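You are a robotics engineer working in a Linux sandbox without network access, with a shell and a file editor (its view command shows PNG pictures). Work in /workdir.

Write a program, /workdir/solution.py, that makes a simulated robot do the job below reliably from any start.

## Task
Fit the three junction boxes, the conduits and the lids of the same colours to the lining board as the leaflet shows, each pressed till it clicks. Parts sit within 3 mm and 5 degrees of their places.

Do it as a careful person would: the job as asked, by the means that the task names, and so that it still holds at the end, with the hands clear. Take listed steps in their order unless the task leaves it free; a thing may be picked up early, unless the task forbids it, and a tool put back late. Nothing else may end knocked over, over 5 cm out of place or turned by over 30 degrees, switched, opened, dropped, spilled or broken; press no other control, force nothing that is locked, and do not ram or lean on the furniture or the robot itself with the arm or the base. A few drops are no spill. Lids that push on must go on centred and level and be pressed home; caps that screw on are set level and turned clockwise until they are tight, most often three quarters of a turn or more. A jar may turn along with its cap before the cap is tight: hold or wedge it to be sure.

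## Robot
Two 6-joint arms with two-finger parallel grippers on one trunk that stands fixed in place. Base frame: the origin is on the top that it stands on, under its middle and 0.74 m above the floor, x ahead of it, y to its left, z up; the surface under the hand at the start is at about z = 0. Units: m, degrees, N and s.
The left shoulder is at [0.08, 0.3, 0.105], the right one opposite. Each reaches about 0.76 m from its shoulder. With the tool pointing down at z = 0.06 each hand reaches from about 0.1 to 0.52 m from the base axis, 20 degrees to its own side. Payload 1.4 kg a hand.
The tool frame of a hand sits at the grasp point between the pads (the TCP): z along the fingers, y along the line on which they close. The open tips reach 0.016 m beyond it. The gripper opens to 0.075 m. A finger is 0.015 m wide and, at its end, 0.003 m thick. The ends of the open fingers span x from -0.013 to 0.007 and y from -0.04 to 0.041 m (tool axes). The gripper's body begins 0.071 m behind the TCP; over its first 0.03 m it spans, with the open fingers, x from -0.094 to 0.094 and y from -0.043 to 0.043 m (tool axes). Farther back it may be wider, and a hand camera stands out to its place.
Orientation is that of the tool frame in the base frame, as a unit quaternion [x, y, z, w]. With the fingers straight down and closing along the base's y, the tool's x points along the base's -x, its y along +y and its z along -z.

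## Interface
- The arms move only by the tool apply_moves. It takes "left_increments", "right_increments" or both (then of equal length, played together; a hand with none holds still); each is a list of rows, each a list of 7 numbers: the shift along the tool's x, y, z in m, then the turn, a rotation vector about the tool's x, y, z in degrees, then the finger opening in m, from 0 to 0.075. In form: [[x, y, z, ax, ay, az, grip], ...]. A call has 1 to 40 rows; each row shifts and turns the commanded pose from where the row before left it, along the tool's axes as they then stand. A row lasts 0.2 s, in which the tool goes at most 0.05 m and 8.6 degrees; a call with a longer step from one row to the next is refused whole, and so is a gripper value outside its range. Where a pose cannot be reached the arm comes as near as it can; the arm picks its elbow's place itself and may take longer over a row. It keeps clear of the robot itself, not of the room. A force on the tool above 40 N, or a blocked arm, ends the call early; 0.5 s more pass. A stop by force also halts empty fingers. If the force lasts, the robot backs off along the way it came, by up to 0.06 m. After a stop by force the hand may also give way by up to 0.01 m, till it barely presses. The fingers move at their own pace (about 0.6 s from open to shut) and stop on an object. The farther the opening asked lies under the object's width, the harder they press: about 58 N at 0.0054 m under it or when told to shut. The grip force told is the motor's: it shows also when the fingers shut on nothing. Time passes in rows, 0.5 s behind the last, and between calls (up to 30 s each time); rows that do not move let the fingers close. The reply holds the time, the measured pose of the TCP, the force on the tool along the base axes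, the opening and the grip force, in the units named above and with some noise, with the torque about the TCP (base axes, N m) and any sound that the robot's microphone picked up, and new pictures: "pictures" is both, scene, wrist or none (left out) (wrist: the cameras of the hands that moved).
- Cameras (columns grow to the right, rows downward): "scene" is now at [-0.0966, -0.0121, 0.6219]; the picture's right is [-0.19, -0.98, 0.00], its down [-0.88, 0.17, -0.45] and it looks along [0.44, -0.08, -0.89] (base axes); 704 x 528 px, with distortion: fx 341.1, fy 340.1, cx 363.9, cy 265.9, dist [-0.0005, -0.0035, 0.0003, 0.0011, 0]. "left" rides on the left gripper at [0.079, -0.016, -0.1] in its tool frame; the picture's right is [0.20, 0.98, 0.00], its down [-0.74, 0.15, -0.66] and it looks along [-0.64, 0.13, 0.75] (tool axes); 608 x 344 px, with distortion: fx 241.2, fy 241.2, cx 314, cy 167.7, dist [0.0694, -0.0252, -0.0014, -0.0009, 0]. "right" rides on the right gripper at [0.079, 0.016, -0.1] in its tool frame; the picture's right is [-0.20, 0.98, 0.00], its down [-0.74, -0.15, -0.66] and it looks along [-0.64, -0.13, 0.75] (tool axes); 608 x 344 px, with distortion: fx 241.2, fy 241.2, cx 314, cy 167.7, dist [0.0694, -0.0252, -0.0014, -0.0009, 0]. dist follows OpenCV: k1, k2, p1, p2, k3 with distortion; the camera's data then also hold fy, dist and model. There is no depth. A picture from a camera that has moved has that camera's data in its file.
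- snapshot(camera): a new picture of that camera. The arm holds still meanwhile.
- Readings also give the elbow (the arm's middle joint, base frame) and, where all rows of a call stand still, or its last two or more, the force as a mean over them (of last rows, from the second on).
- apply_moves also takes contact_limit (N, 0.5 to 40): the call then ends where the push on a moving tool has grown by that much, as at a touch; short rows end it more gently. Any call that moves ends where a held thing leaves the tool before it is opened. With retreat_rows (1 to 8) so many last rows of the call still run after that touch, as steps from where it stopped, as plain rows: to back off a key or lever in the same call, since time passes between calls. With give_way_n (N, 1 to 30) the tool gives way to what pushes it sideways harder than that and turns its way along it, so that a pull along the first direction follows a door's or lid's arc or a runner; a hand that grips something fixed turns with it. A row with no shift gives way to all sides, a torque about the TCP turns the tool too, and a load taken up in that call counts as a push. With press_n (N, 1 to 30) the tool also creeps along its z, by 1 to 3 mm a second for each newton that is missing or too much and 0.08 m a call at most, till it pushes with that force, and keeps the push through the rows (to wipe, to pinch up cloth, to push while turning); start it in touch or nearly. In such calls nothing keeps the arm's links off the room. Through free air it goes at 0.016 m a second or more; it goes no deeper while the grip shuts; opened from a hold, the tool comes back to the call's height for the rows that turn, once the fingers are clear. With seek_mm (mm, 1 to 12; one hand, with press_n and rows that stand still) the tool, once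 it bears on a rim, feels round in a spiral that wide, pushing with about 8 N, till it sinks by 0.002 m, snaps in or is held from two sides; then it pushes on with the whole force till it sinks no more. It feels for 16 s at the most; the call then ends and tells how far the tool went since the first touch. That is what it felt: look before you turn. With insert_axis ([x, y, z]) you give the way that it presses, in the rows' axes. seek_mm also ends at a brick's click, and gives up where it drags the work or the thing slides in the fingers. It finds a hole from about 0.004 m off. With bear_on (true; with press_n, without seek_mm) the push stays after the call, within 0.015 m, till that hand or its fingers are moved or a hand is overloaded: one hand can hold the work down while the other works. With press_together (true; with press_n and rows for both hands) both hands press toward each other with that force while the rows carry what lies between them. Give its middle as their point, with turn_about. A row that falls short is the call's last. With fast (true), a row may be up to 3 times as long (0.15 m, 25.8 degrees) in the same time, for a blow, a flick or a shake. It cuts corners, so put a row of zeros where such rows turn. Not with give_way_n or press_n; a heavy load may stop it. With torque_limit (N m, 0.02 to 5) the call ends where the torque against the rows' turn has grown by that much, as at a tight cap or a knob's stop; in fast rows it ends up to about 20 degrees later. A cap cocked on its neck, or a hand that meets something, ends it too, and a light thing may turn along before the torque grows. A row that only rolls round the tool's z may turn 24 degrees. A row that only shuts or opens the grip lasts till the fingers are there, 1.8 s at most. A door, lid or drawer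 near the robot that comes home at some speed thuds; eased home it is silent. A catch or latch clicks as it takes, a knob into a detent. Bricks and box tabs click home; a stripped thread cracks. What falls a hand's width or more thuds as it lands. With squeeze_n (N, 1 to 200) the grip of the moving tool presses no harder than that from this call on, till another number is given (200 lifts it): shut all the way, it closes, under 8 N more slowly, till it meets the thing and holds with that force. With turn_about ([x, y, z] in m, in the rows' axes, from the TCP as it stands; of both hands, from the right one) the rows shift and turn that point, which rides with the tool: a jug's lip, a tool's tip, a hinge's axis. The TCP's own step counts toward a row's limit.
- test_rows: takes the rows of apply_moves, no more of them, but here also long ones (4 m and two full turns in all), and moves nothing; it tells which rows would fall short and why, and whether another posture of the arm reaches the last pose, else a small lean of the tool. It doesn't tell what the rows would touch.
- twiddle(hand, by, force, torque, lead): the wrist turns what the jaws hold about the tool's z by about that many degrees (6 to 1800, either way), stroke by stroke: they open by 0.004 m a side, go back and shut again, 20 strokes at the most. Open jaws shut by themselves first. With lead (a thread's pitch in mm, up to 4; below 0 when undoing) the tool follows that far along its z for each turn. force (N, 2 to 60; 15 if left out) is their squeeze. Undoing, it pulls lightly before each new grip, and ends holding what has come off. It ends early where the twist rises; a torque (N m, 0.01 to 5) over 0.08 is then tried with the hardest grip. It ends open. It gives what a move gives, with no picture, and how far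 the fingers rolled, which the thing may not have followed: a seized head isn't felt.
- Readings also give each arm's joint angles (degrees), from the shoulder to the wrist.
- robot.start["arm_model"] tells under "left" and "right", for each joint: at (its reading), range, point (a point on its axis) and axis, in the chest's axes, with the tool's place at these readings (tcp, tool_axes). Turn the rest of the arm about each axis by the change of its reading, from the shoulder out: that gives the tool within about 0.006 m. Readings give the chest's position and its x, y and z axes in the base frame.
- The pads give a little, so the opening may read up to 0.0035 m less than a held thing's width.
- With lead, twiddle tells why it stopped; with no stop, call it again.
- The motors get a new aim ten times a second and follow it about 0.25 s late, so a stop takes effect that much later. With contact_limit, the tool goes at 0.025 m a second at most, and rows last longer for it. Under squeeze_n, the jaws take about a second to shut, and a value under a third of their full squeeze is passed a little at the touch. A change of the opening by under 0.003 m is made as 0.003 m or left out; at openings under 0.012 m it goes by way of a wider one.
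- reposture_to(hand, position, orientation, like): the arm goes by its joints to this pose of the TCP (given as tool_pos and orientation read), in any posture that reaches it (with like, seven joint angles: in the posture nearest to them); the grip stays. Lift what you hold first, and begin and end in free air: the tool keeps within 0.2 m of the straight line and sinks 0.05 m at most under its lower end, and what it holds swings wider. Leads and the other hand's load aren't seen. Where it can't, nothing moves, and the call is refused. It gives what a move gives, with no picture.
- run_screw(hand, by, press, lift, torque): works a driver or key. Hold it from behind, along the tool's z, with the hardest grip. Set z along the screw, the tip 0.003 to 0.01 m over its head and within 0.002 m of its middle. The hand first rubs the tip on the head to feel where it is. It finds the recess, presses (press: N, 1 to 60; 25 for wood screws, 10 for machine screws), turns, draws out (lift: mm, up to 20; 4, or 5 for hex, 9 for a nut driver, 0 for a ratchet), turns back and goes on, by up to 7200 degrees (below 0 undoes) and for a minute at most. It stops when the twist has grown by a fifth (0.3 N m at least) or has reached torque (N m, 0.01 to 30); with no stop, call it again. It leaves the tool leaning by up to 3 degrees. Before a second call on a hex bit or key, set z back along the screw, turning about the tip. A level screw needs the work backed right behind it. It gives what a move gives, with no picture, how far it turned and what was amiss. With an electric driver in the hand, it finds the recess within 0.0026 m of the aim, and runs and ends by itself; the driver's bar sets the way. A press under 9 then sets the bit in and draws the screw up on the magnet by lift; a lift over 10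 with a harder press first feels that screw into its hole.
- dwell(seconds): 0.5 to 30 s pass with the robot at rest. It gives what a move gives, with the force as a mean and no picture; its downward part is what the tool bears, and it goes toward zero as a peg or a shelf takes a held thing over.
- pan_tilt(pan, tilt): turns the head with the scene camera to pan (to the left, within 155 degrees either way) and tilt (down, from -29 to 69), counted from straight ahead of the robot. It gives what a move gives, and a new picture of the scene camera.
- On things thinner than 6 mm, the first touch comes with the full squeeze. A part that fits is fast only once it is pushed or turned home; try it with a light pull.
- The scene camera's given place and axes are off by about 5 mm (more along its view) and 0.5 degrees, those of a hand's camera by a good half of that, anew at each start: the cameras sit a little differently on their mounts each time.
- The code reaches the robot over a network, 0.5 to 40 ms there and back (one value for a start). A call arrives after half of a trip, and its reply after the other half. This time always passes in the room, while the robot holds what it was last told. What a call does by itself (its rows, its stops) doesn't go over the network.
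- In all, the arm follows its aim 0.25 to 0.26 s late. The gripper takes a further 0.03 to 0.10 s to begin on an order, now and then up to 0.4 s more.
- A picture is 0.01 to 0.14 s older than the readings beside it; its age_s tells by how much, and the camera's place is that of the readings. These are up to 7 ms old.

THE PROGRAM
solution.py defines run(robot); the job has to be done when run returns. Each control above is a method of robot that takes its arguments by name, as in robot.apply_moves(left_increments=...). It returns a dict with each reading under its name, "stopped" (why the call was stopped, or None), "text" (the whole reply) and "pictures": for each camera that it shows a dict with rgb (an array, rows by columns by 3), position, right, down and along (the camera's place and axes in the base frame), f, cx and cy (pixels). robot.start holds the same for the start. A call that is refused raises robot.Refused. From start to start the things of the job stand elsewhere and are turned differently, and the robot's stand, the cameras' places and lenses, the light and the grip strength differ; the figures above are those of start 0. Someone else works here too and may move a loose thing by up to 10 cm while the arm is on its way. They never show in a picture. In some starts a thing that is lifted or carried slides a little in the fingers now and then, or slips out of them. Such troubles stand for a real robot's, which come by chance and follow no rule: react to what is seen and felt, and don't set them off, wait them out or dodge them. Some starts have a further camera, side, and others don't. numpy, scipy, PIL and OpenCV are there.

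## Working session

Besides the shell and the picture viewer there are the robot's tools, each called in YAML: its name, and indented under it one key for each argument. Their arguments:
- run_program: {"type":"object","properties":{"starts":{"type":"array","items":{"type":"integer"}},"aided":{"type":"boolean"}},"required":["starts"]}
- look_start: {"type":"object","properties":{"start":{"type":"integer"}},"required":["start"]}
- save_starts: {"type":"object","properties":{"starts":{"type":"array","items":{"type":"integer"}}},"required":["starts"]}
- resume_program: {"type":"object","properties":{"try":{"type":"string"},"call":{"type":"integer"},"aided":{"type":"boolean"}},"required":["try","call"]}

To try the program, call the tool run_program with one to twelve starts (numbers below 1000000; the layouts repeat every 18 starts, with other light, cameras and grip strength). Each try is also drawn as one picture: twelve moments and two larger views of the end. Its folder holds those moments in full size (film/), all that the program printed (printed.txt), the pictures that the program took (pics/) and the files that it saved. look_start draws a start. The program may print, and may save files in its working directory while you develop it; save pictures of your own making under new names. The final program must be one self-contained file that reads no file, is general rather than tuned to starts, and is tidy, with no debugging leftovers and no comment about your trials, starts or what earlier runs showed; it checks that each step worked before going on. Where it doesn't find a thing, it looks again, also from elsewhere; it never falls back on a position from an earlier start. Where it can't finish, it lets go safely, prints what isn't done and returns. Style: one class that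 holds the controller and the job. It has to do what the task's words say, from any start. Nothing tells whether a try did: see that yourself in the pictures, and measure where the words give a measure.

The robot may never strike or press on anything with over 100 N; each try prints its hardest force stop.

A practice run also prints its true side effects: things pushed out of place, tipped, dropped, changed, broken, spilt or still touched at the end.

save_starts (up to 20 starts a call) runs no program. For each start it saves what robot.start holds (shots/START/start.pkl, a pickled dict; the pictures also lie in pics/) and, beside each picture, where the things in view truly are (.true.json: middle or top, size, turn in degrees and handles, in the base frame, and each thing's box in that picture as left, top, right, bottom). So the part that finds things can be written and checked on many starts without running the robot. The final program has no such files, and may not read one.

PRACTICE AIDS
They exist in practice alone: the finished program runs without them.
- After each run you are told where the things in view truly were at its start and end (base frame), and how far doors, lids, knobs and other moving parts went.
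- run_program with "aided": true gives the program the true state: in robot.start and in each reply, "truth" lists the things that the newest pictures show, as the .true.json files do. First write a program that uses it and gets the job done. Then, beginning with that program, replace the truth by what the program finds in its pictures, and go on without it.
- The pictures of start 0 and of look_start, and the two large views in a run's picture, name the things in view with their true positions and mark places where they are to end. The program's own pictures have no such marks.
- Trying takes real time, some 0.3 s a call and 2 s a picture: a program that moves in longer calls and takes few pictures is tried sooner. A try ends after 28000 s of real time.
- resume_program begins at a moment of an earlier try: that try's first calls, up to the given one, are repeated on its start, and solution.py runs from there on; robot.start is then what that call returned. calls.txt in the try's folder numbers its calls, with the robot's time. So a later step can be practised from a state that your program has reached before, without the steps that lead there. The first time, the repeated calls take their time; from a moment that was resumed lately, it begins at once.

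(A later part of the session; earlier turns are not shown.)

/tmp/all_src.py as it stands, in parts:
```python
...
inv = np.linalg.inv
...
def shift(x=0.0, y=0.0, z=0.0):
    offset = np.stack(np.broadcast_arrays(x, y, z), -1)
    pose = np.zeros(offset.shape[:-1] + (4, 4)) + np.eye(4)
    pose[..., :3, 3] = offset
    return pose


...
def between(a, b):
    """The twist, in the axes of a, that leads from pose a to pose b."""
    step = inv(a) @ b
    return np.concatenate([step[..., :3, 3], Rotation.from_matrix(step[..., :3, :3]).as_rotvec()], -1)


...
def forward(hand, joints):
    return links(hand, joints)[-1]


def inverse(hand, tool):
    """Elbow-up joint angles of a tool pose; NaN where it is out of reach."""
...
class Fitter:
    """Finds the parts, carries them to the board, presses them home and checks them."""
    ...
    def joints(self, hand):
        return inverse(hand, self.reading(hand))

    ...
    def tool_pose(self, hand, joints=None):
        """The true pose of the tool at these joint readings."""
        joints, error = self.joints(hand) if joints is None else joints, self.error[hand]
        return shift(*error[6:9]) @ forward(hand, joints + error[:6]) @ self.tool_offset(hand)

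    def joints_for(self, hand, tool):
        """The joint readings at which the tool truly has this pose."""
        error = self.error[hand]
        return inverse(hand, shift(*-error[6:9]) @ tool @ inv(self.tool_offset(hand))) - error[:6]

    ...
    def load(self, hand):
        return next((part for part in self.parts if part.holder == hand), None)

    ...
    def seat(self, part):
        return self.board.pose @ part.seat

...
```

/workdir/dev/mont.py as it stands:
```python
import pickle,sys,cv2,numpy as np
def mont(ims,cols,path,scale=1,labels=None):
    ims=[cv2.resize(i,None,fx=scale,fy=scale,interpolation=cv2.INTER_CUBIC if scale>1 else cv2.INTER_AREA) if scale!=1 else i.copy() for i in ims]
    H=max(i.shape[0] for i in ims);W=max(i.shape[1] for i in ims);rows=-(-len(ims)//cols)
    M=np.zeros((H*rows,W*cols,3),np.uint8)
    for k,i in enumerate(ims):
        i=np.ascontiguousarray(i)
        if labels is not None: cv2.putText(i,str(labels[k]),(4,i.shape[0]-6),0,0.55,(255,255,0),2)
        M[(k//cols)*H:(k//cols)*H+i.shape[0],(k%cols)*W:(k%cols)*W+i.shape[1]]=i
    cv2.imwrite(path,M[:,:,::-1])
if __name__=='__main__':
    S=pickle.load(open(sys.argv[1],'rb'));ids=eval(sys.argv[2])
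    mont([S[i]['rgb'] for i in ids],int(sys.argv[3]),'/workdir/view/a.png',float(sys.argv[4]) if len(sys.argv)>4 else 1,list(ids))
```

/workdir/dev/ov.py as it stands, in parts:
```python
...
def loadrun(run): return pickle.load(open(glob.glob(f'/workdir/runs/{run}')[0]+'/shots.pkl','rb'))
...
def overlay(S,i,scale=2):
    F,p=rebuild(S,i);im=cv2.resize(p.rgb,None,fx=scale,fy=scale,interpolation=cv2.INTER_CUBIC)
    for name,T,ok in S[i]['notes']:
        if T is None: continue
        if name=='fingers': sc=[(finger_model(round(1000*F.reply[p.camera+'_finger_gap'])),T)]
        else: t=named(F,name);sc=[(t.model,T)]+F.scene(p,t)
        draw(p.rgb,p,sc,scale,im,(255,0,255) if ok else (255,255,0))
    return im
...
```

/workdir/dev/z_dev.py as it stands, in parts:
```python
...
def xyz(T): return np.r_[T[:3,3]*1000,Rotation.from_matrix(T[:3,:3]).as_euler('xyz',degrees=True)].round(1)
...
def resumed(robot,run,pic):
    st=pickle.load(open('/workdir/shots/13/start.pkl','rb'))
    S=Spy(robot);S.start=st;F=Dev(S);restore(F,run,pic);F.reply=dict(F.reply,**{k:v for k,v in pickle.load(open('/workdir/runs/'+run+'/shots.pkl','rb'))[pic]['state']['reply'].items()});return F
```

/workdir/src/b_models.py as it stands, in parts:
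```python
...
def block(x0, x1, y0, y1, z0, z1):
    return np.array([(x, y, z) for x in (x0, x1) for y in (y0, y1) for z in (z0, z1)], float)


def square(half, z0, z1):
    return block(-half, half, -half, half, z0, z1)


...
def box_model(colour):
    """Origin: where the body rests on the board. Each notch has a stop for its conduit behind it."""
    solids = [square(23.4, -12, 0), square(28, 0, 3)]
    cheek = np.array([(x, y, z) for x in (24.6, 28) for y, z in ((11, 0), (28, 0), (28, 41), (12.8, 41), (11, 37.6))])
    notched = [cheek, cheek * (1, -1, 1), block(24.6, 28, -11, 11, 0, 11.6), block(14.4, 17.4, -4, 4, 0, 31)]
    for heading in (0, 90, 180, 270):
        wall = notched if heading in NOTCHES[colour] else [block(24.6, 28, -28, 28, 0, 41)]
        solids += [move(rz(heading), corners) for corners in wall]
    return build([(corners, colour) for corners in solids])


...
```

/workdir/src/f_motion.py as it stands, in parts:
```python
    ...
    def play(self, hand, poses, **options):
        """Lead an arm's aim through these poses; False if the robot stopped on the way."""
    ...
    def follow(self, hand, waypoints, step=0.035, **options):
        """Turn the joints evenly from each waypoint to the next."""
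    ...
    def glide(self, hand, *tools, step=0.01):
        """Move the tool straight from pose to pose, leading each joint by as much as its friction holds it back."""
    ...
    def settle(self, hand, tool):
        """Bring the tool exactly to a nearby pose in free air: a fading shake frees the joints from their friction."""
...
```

```bash
cd /workdir; cat runs/015_start27/log.txt | cut -c1-140
```

```text
hover 0 0 t 104.3 part [-0.3 -0.1 18.5 -0.1 -0.1 -0.1] F [0.8, 1.0, -1.1] T [0.02, 0.04, 0.0]
   rim t 105.4 part [-0.1 -0.6 12.1 -0.1  0.1  0. ] F [1.4, 2.4, 1.3] T [-0.07, 0.03, -0.06]
   down t 106.9 part [ 0.4  1.5 11.8  0.9 -0.2 -0.1] F [1.0, 1.7, 7.1] T [-0.15, -0.1, 0.03]
hover 0 -1.5 t 116.8 part [-1.2 -1.7 16.6 -0.2  0.2  0.1] F [1.0, 0.5, -0.4] T [0.0, -0.03, -0.03]
   rim t 117.7 part [ 0.1 -1.3 12.3  0.  -0.1 -0.1] F [0.6, 0.6, -0.5] T [-0.04, 0.05, -0.03]
   down t 119.2 part [-1.   1.  12.1  0.9 -0.6 -0.1] F [2.6, 3.7, 7.0] T [-0.17, -0.07, -0.05]
hover 0 -3 t 129.1 part [ 1.  -3.8 18.  -0.2 -0.   0. ] F [-0.8, -2.0, -0.8] T [0.0, -0.01, -0.02]
   rim t 130.2 part [-0.6 -1.7 14.2  0.2 -0.2  0.3] F [2.3, 4.3, 1.0] T [-0.1, 0.02, 0.02]
   down t 131.7 part [ 3.2  3.  12.   1.8 -1.  -0.1] F [1.4, 1.6, 6.3] T [-0.14, -0.02, -0.01]
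hover 0 -4.5 t 135.7 part [-0.4 -3.8 17.7  0.1 -0.  -0. ] F [0.9, 2.7, 0.4] T [0.0, 0.0, -0.01]
   rim t 136.9 part [ 0.6 -4.5 12.3  0.1  0.  -0.1] F [1.1, 2.8, 2.4] T [-0.14, 0.04, -0.03]
   down t 138.4 part [ 1.1 -1.5 11.   1.1 -0.5 -0.1] F [-1.9, -2.7, 2.8] T [0.02, -0.12, -0.05]
hover 1.5 -1.5 t 145.3 part [ 2.  -0.4 17.8  0.1  0.1 -0.3] F [-1.0, -0.9, 0.2] T [0.0, 0.02, 0.02]
   rim t 146.4 part [ 2.1 -0.7 12.3  0.2 -0.2  0.3] F [1.2, 2.3, 0.6] T [-0.03, 0.05, -0.02]
   down t 147.9 part [ 3.6  2.6 11.9  1.5 -0.7 -0.1] F [-1.7, -1.7, 4.2] T [0.02, -0.18, 0.04]
hover -1.5 -1.5 t 151.9 part [-1.2 -1.4 16.8 -0.1 -0.1  0.1] F [-1.2, -1.0, -1.1] T [-0.02, -0.01, 0.01]
   rim t 152.9 part [-2.  -2.  11.3 -0.1 -0.1 -0.1] F [0.4, 2.7, 1.8] T [-0.08, 0.04, 0.05]
   down t 154.2 part [-1.9 -0.8  8.8  0.5  0.2  0.2] F [0.7, -0.8, 4.8] T [-0.1, 0.04, 0.02]
hover 3 -1.5 t 163.8 part [ 3.5 -0.7 16.1  0.   0.1 -0.2] F [-1.1, -1.7, -0.8] T [0.01, -0.01, -0.02]
   rim t 164.7 part [ 3.5 -1.1 12.3  0.  -0.   0.1] F [2.0, 4.0, 0.1] T [-0.08, 0.04, 0.0]
   down t 166.2 part [ 5.1  3.4 11.8  1.4 -0.8 -0.1] F [1.6, 2.8, 6.4] T [-0.18, -0.05, 0.0]
hover -3 -1.5 t 175.7 part [-3.2 -1.7 16.5 -0.1 -0.2  0.3] F [-0.3, -1.1, -1.5] T [0.04, -0.01, 0.01]
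   rim t 176.8 part [-3.4 -0.5 14.1  0.1 -0.  -0.1] F [-2.1, -4.3, -0.2] T [0.03, -0.01, 0.08]
   down t 178.3 part [-3.3  0.1  9.5  0.9  0.1  0.3] F [1.3, 1.8, 6.3] T [0.03, 0.1, 0.02]
tilt 1 1 off 2 2 t 188.0 part [ 1.  -0.6 18.4 -3.1  3.1 -0. ] F [2.4, 4.3, 0.2] T [-0.02, 0.05, 0.03]
   down t 191.1 part [ 6.4 11.6 13.2  2.7 -1.2 -0.3] F [4.2, 7.5, 2.5] T [-0.07, 0.03, 0.03]
tilt 1 1 off -2 -2 t 200.6 part [-4.1 -3.9 19.9 -3.1  2.8 -0.1] F [0.6, 0.8, -0.7] T [0.0, 0.03, 0.02]
   down t 203.7 part [-3.3  0.9  9.8  1.6  0.6  0.1] F [2.3, 3.9, 3.4] T [0.02, 0.08, 0.06]
tilt 1 1 off 2 -2 t 213.4 part [ 1.6 -5.4 19.8 -3.2  3.1 -0.3] F [-2.0, -3.0, -2.7] T [0.04, -0.02, -0.01]
   down t 216.5 part [ 7.7 11.  13.6  3.4 -1.6 -0.1] F [4.9, 6.1, 2.2] T [0.04, -0.03, 0.03]
tilt 1 1 off -2 2 t 226.4 part [-4.9 -2.3 16.2 -3.6  3.2 -0.2] F [0.6, -0.1, -1.2] T [0.03, 0.01, 0.03]
   down t 229.3 part [ 3.9 12.2 13.1  2.9 -1.  -0.2] F [3.4, 5.1, 3.1] T [-0.07, 0.05, 0.04]
tilt -1 -1 off 2 2 t 238.7 part [ 2.9  3.5 20.9  3.1 -3.   0. ] F [-0.3, -0.4, -1.0] T [-0.05, 0.04, 0.01]
   down t 241.8 part [ 3.5  7.1 12.   1.7 -0.9  0.4] F [-3.3, -5.2, -0.1] T [0.03, -0.09, -0.05]
tilt -1 -1 off -2 -2 t 251.3 part [ 0.2  2.2 21.   3.5 -3.2  0. ] F [-0.3, -1.9, -1.3] T [0.05, 0.0, 0.0]
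   down t 254.4 part [-1.9 -0.7  8.9  1.4 -0.4  0.5] F [-2.6, -3.8, -0.8] T [0.07, -0.06, 0.02]
tilt -1 -1 off 2 -2 t 264.1 part [ 5.2  1.2 22.8  3.3 -3.2 -0.1] F [2.9, 2.5, 1.0] T [-0.04, 0.01, 0.04]
   down t 267.4 part [-1.3 -0.4  9.   0.9 -0.2  0.7] F [-4.3, -7.8, -1.8] T [0.08, -0.02, 0.0]
tilt -1 -1 off -2 2 t 277.1 part [ 0.   4.4 21.4  2.9 -3.2 -0. ] F [-0.3, 0.8, -0.1] T [-0.02, -0.01, 0.01]
   down t 280.3 part [-2.3 -0.2  9.6  0.4 -0.1  0.2] F [-2.0, -2.6, 1.3] T [0.04, -0.01, 0.0]
```

```bash
cd /workdir; cat > dev/r2.py <<'E'
def run(robot):
    F=resumed(robot,'014_start27',11);h='right';part=F.parts[0];seat=F.seat(part);D=[]
    def rec():
        r=F.reply;D.append(dict(cmd=inverse(h,F.aim[h]),q=F.joints(h),w=np.r_[r[h+'_force'],r[h+'_torque']],part=xyz(inv(seat)@F.tool_pose(h)@inv(part.grasp)),ja=r[h+'_joint angles']))
    Fitter.glide(F,h,seat@shift(-0.002,-0.0005,0.018)@part.grasp)
    Fitter.settle(F,h,seat@shift(-0.002,-0.0005,0.018)@part.grasp)
    Fitter.glide(F,h,seat@shift(-0.002,-0.0005,0.0)@part.grasp,step=0.003)
    base=F.joints_for(h,seat@shift(-0.002,-0.0005,-0.02)@part.grasp)
    def go(q): F.follow(h,[q]);F.play(h,[F.aim[h]]*5);rec()
    go(base)
    for j,a in enumerate((1.2,1.2,1.5,2.5,2.5,4)):
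        for s in (1,-1): go(base+s*a*np.eye(6)[j])
    go(base)
    pickle.dump(D,open('k.pkl','wb'))
E
./mk r2
```

```text
(no output)
```

resume_program:
  try: "014_start27"
  call: 42

```text
start 27: the program ran to its end; ended at 133 s after 31 calls; force stops 0; side effects: sb box orange is still touched; picture: runs/016_start27/film.png
truly, at the start (base frame, m): junction box middle [0.325, -0.225, 0.027], turned 159.0 degrees; box lid middle [0.426, -0.39, 0.014], turned -41.0 degrees; junction box middle [0.531, -0.231, 0.027], turned -9.0 degrees; box lid middle [0.268, -0.33, 0.014], turned 59.0 degrees; junction box middle [0.175, -0.241, 0.027], turned -172.0 degrees; long conduit middle [0.301, 0.535, 0.01], turned -175.0 degrees; medium conduit middle [0.479, 0.289, 0.01], turned 178.0 degrees; short conduit middle [0.239, 0.331, 0.01], turned -104.0 degrees; leaflet middle [0.559, 0.047, 0.133], turned -91.0 degrees; insulating tape middle [0.71, 0.55, 0.01], turned -90.0 degrees
truly, at the end (base frame, m): junction box middle [0.255, 0.179, 0.057], turned -91.0 degrees; box lid middle [0.426, -0.39, 0.014], turned -41.0 degrees; junction box middle [0.531, -0.231, 0.027], turned -9.0 degrees; junction box middle [0.175, -0.241, 0.027], turned -172.0 degrees; box lid middle [0.152, -0.401, 0.014], turned -54.0 degrees; long conduit middle [0.301, 0.535, 0.01], turned -175.0 degrees; medium conduit middle [0.479, 0.289, 0.01], turned 178.0 degrees; short conduit middle [0.239, 0.331, 0.01], turned -104.0 degrees; leaflet middle [0.559, 0.047, 0.133], turned -91.0 degrees
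```

```bash
cd /workdir/dev; cat > t30.py <<'E'
from lib import *
np.set_printoptions(precision=2)
def jac(h,q):
    T=forward(h,q);d=between(T,forward(h,q+1e-3*np.eye(6)))/np.radians(1e-3)
    return np.c_[d[:,:3]@T[:3,:3].T,d[:,3:]@T[:3,:3].T].T
if __name__=='__main__':
  D=pickle.load(open('../runs/016_start27/k.pkl','rb'));X=[];Y=[]
  for d in D:
    tau=-jac('right',d['q']).T@d['w'];X.append(d['cmd']-d['q']);Y.append(tau)
    print('dq',X[-1],'tau',tau,'w',d['w'],d['part'])
  X=np.radians(X);Y=np.array(Y)
  for j in range(6):
    c=np.polyfit(X[:,j],Y[:,j],1);print(j,c,np.std(np.polyval(c,X[:,j])-Y[:,j]))
  print('left')
  q=np.array([28.6,-9.6,126.3,58,-13,-60.])
  print(xyz(forward('left',q)))
  for dq,w in (([0.09,0.58,1.75,-2.17,-0.09,-0.11],[0.5,1.3,8.1,-0.15,0.14,-0.01]),([0.12,1.43,3.23,-4.23,-0.14,-0.16],[1.5,2.5,15.6,-.23,.19,-.05]),([-0.12,3.67,6.04,-9.34,-0.01,-0.17],[1.2,3,36.3,.01,1.11,-.43])):
    tau=-jac('left',q).T@w;print(dq,tau,tau/np.radians(dq))
E
python3 t30.py
```

```text
dq [ 0.03  2.75  1.38 -2.16 -0.53  0.09] tau [ 0.3   4.43  2.83  0.49 -0.14 -0.05] w [ 0.4  -1.    9.4  -0.05  0.1   0.09] [-3.   0.8  9.1  2.  -0.4  0.2]
dq [ 1.01  2.91  1.07 -1.91 -0.31  0.15] tau [ 1.05  3.43  1.05 -0.62 -0.04 -0.06] w [-0.2  -6.4   7.3   0.24  0.16  0.18] [-4.4  1.2  8.9  2.  -0.6  0.3]
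dq [-0.82  2.62  1.5  -2.17 -0.7   0.25] tau [-0.51  3.06  1.49 -0.12 -0.21  0.08] w [-2.   -1.8   6.7  -0.11 -0.05 -0.03] [-0.6  0.1  8.7  2.  -0.2 -0.2]
dq [ 0.04  3.94  1.29 -2.14 -0.71  0.22] tau [ 0.02  4.17  1.33 -0.74 -0.29  0.06] w [-2.6  -6.3   9.    0.15  0.05  0.09] [-3.8  0.7  8.5  2.  -0.2  0.1]
dq [ 0.07  1.51  1.49 -2.32 -0.66  0.27] tau [-0.17  1.95  1.05  0.06 -0.15 -0.01] w [-0.7  -1.    4.1   0.02  0.01  0.05] [-3.3  0.7  9.2  2.  -0.2  0.1]
dq [ 0.08  2.94  2.41 -1.83 -0.75  0.08] tau [ 0.31  4.69  3.18  0.75 -0.12 -0.05] w [ 0.6  -0.4   9.7   0.02  0.04  0.05] [-3.5  0.3  8.4  2.  -0.3  0.2]
dq [ 0.04  2.29  0.8  -3.   -0.65  0.39] tau [-0.11  1.88 -0.27 -1.18 -0.31  0.06] w [-2.8  -6.4   4.3   0.17  0.12  0.14] [-3.4  1.2  9.2  1.6  0.   0. ]
dq [ 0.1   2.57  1.67 -0.18 -0.7   0.1 ] tau [ 0.2   3.93  2.92  0.86 -0.17 -0.07] w [1.   0.8  8.1  0.01 0.1  0.09] [-3.4 -0.1  8.4  1.7 -0.1  0.1]
dq [ 0.04  2.8   1.15 -4.49 -0.77  0.28] tau [-0.03  3.5   1.44 -0.38 -0.26  0.02] w [-1.5  -3.8   7.7   0.    0.11  0.12] [-4.   0.8  8.5  2.  -0.1  0.2]
dq [ 0.05  2.73  1.25 -2.19  1.36  0.23] tau [ 0.74  4.33  2.68  0.43  0.03 -0.03] w [ 0.9  -1.7   9.1   0.    0.05  0.02] [-5.1  0.8  8.3  2.   0.2  0.3]
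dq [ 0.08  2.67  1.34 -2.17 -3.06  0.16] tau [ 0.41  2.93  1.05 -0.39 -0.28 -0.08] w [-0.6  -4.5   6.2   0.23  0.21  0.25] [-2.9  0.4  8.2  1.9 -0.3  0.1]
dq [ 0.05  2.19  1.1  -2.14 -1.42  1.2 ] tau [-0.1   2.72  1.49 -0.03 -0.2   0.17] w [-0.8  -1.    6.2  -0.16  0.16 -0.06] [-3.8  0.1  2.8  1.5 -1.   3. ]
dq [-0.04  2.19  1.04 -1.92 -0.88 -4.47] tau [ 0.25  2.75  1.46 -0.07 -0.06 -0.81] w [ 1.4  -2.3   6.3  -0.25  0.    0.87] [-4.6  0.4  2.6  1.5 -0.2  0.9]
dq [ 0.02  2.15  1.11 -1.98 -0.95 -0.69] tau [-0.09  2.5   0.95 -0.38 -0.13 -0.1 ] w [-1.1  -2.9   5.7  -0.11  0.01  0.18] [-4.2  0.3  2.6  1.5 -0.2  1. ]
0 [48.97  0.12] 0.24159233251187268
1 [68.87  0.19] 0.6058982107701012
2 [101.65  -0.74] 0.6459052643435599
3 [19.49  0.65] 0.4777720177115165
4 [ 3.89 -0.11] 0.07677500015083753
5 [ 9.8  -0.04] 0.04426586820324759
left
[ 255.5  406.3   63.2 -178.1   13.9  148.2]
[0.09, 0.58, 1.75, -2.17, -0.09, -0.11] [-0.19  1.49  2.12  0.07 -0.09  0.01] [-121.59  147.17   69.5    -1.89   54.97   -4.56]
[0.12, 1.43, 3.23, -4.23, -0.14, -0.16] [-0.28  2.99  4.33  0.35 -0.13  0.08] [-133.36  119.68   76.78   -4.76   54.26  -29.52]
[-0.12, 3.67, 6.04, -9.34, -0.01, -0.17] [-0.03  6.48  8.73 -0.33 -0.84  0.34] [  13.81  101.24   82.82    2.05 4809.63 -113.34]
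```

```bash
cd /workdir/dev; cat > t26.py <<'E'
from ov import *
def crop(r,i,x0,y0,w,h,sc,g=1):
    im=overlay(loadrun(r),i,sc);im=im[int(y0*sc):int((y0+h)*sc),int(x0*sc):int((x0+w)*sc)];return (255*(im/255)**g).astype(np.uint8)
L=[('014_start27',8,240,20),('014_start27',11,240,40),('014_start27',7,220,0),('014_start27',21,230,0)]
mont([crop(r,i,x,y,150,100,6,0.6) for r,i,x,y in L],2,'/workdir/view/a.png',1,[f'{r[-2:]}/{i}' for r,i,_,_ in L])
E
OMP_NUM_THREADS=1 python3 t26.py
```

```text
(no output)
```

View /workdir/view/a.png

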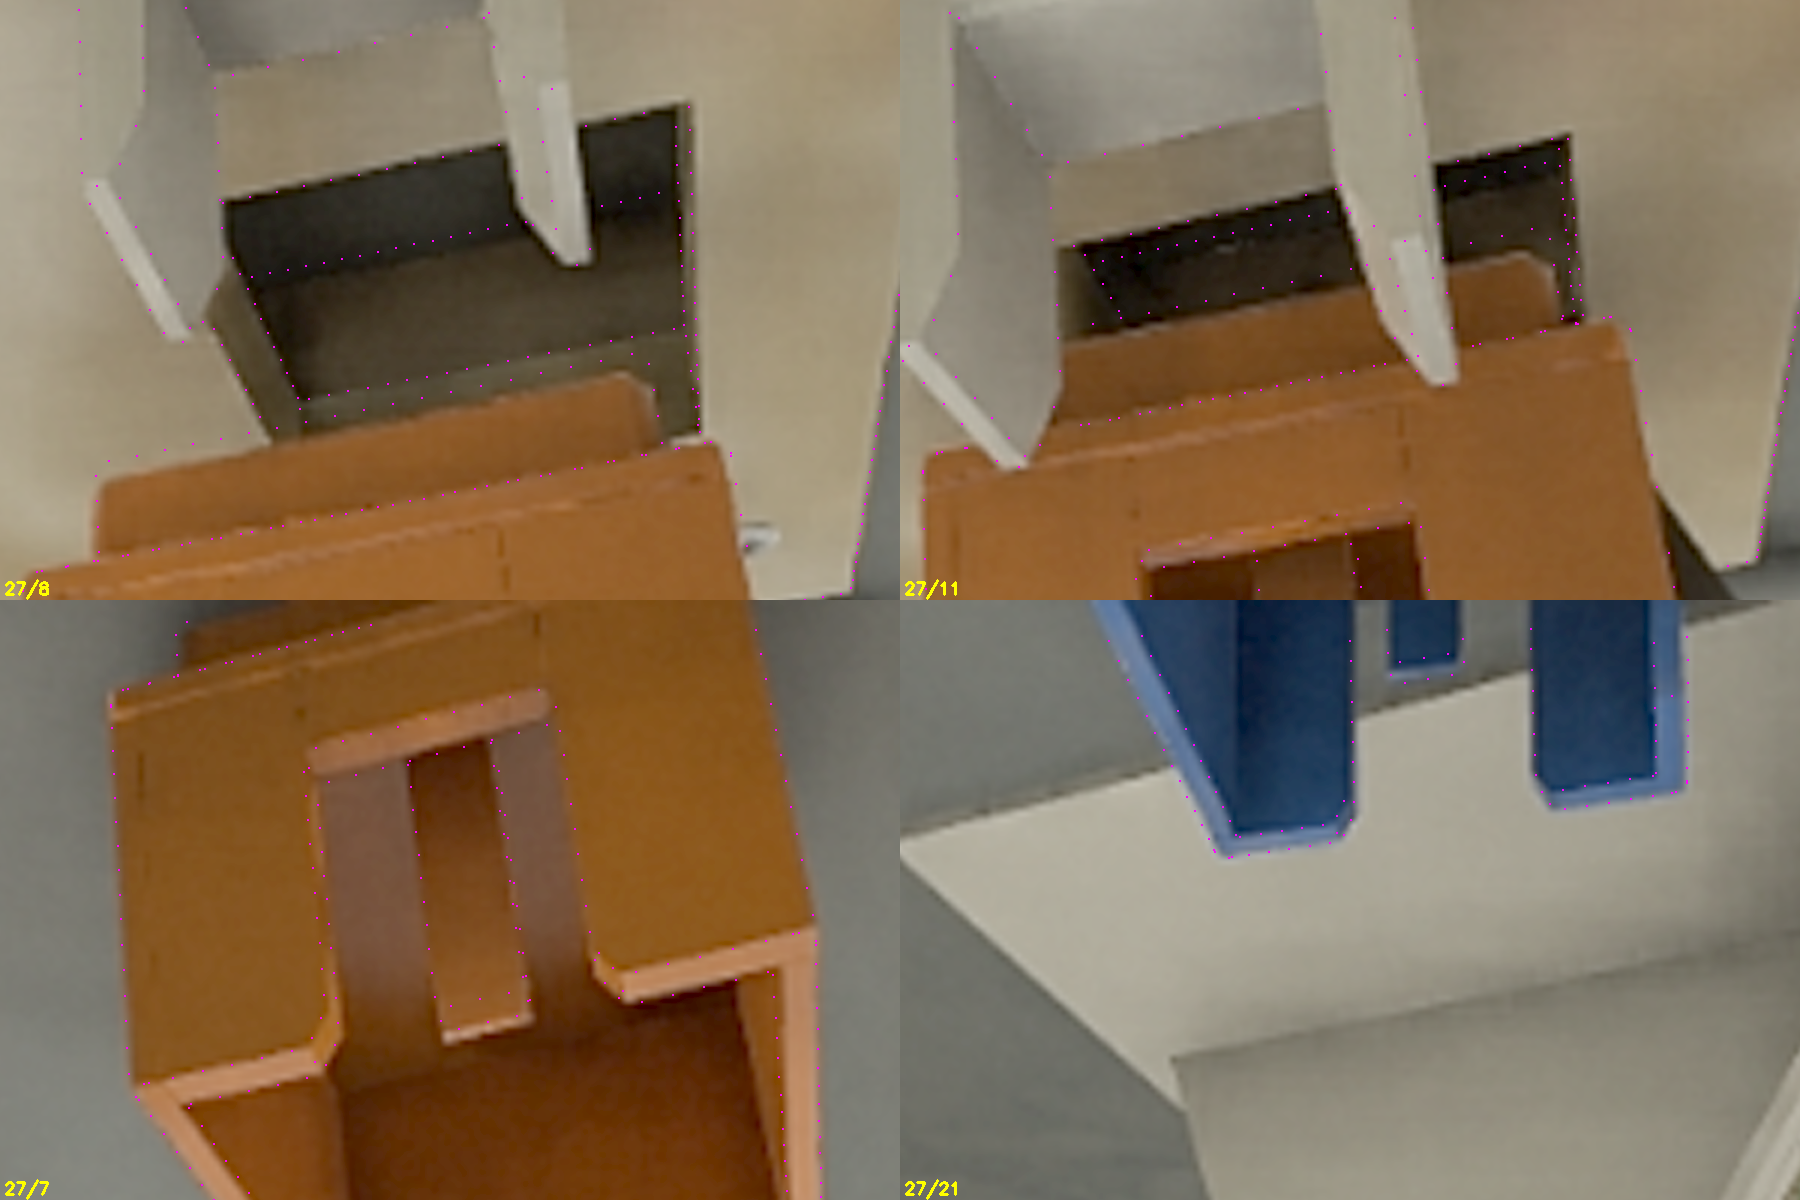

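```bash
cd /workdir; python3 - <<'E'
s=open('src/b_models.py').read()
s=s.replace("""    solids = [square(23.4, -12, 0), square(28, 0, 3)]
""","""    solids = [np.vstack([square(23.4, -9.5, 0), square(21, -12, 0)]), square(28, 0, 3)]
""").replace("""    notched = [cheek, cheek * (1, -1, 1), block(24.6, 28, -11, 11, 0, 11.6), block(14.4, 17.4, -4, 4, 0, 31)]
""","""    stop = np.vstack([block(14.4, 17.4, -4, 4, 0, 27), block(14.4, 15.4, -4, 4, 0, 31)])
    notched = [cheek, cheek * (1, -1, 1), block(24.6, 28, -11, 11, 0, 11.5), stop]
""")
open('src/b_models.py','w').write(s)
E
cd dev; OMP_NUM_THREADS=1 python3 t29.py box; cat > t26.py <<'E'
from ov import *
def crop(r,i,x0,y0,w,h,sc,g=1):
    im=overlay(loadrun(r),i,sc);im=im[int(y0*sc):int((y0+h)*sc),int(x0*sc):int((x0+w)*sc)];return (255*(im/255)**g).astype(np.uint8)
L=[('014_start21',33,85,150,60,40,15),('014_start21',33,250,110,90,60,10),('014_start31',18,30,50,90,60,10),('014_start27',8,320,60,60,40,15)]
mont([crop(*a,0.6) for a in L],2,'/workdir/view/a.png',1,[f'{a[0][-2:]}/{a[1]}' for a in L])
E
OMP_NUM_THREADS=1 python3 t26.py
```

```text
64 pictures
f 0.0 -1.0 0.0 -> 0.00 (0.01)
f 0.0 1.0 11.5 -> 0.03 (0.28)
f 0.0 1.0 31.0 -> 0.26 (0.41)
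f 0.0 1.0 41.0 -> 0.24 (0.30)
f 0.7 -0.7 23.5 -> 0.23 (0.31)
f 0.9 0.4 27.6 -> 0.07 (0.29)
f 0.9 0.5 7.9 -> 0.25 (0.20)
f 1.0 0.0 -11.0 -> 0.03 (0.14)
f 1.0 0.0 -14.4 -> 0.13 (0.20)
f 1.0 0.0 -24.6 -> -0.02 (0.18)
f 1.0 0.0 11.0 -> -0.01 (0.48)
f 1.0 0.0 17.4 -> -0.06 (0.24)
f 1.0 0.0 23.4 -> 0.17 (0.40)
f 1.0 0.0 28.0 -> -0.25 (0.19)
f 1.0 0.0 4.0 -> 0.01 (0.12)
```

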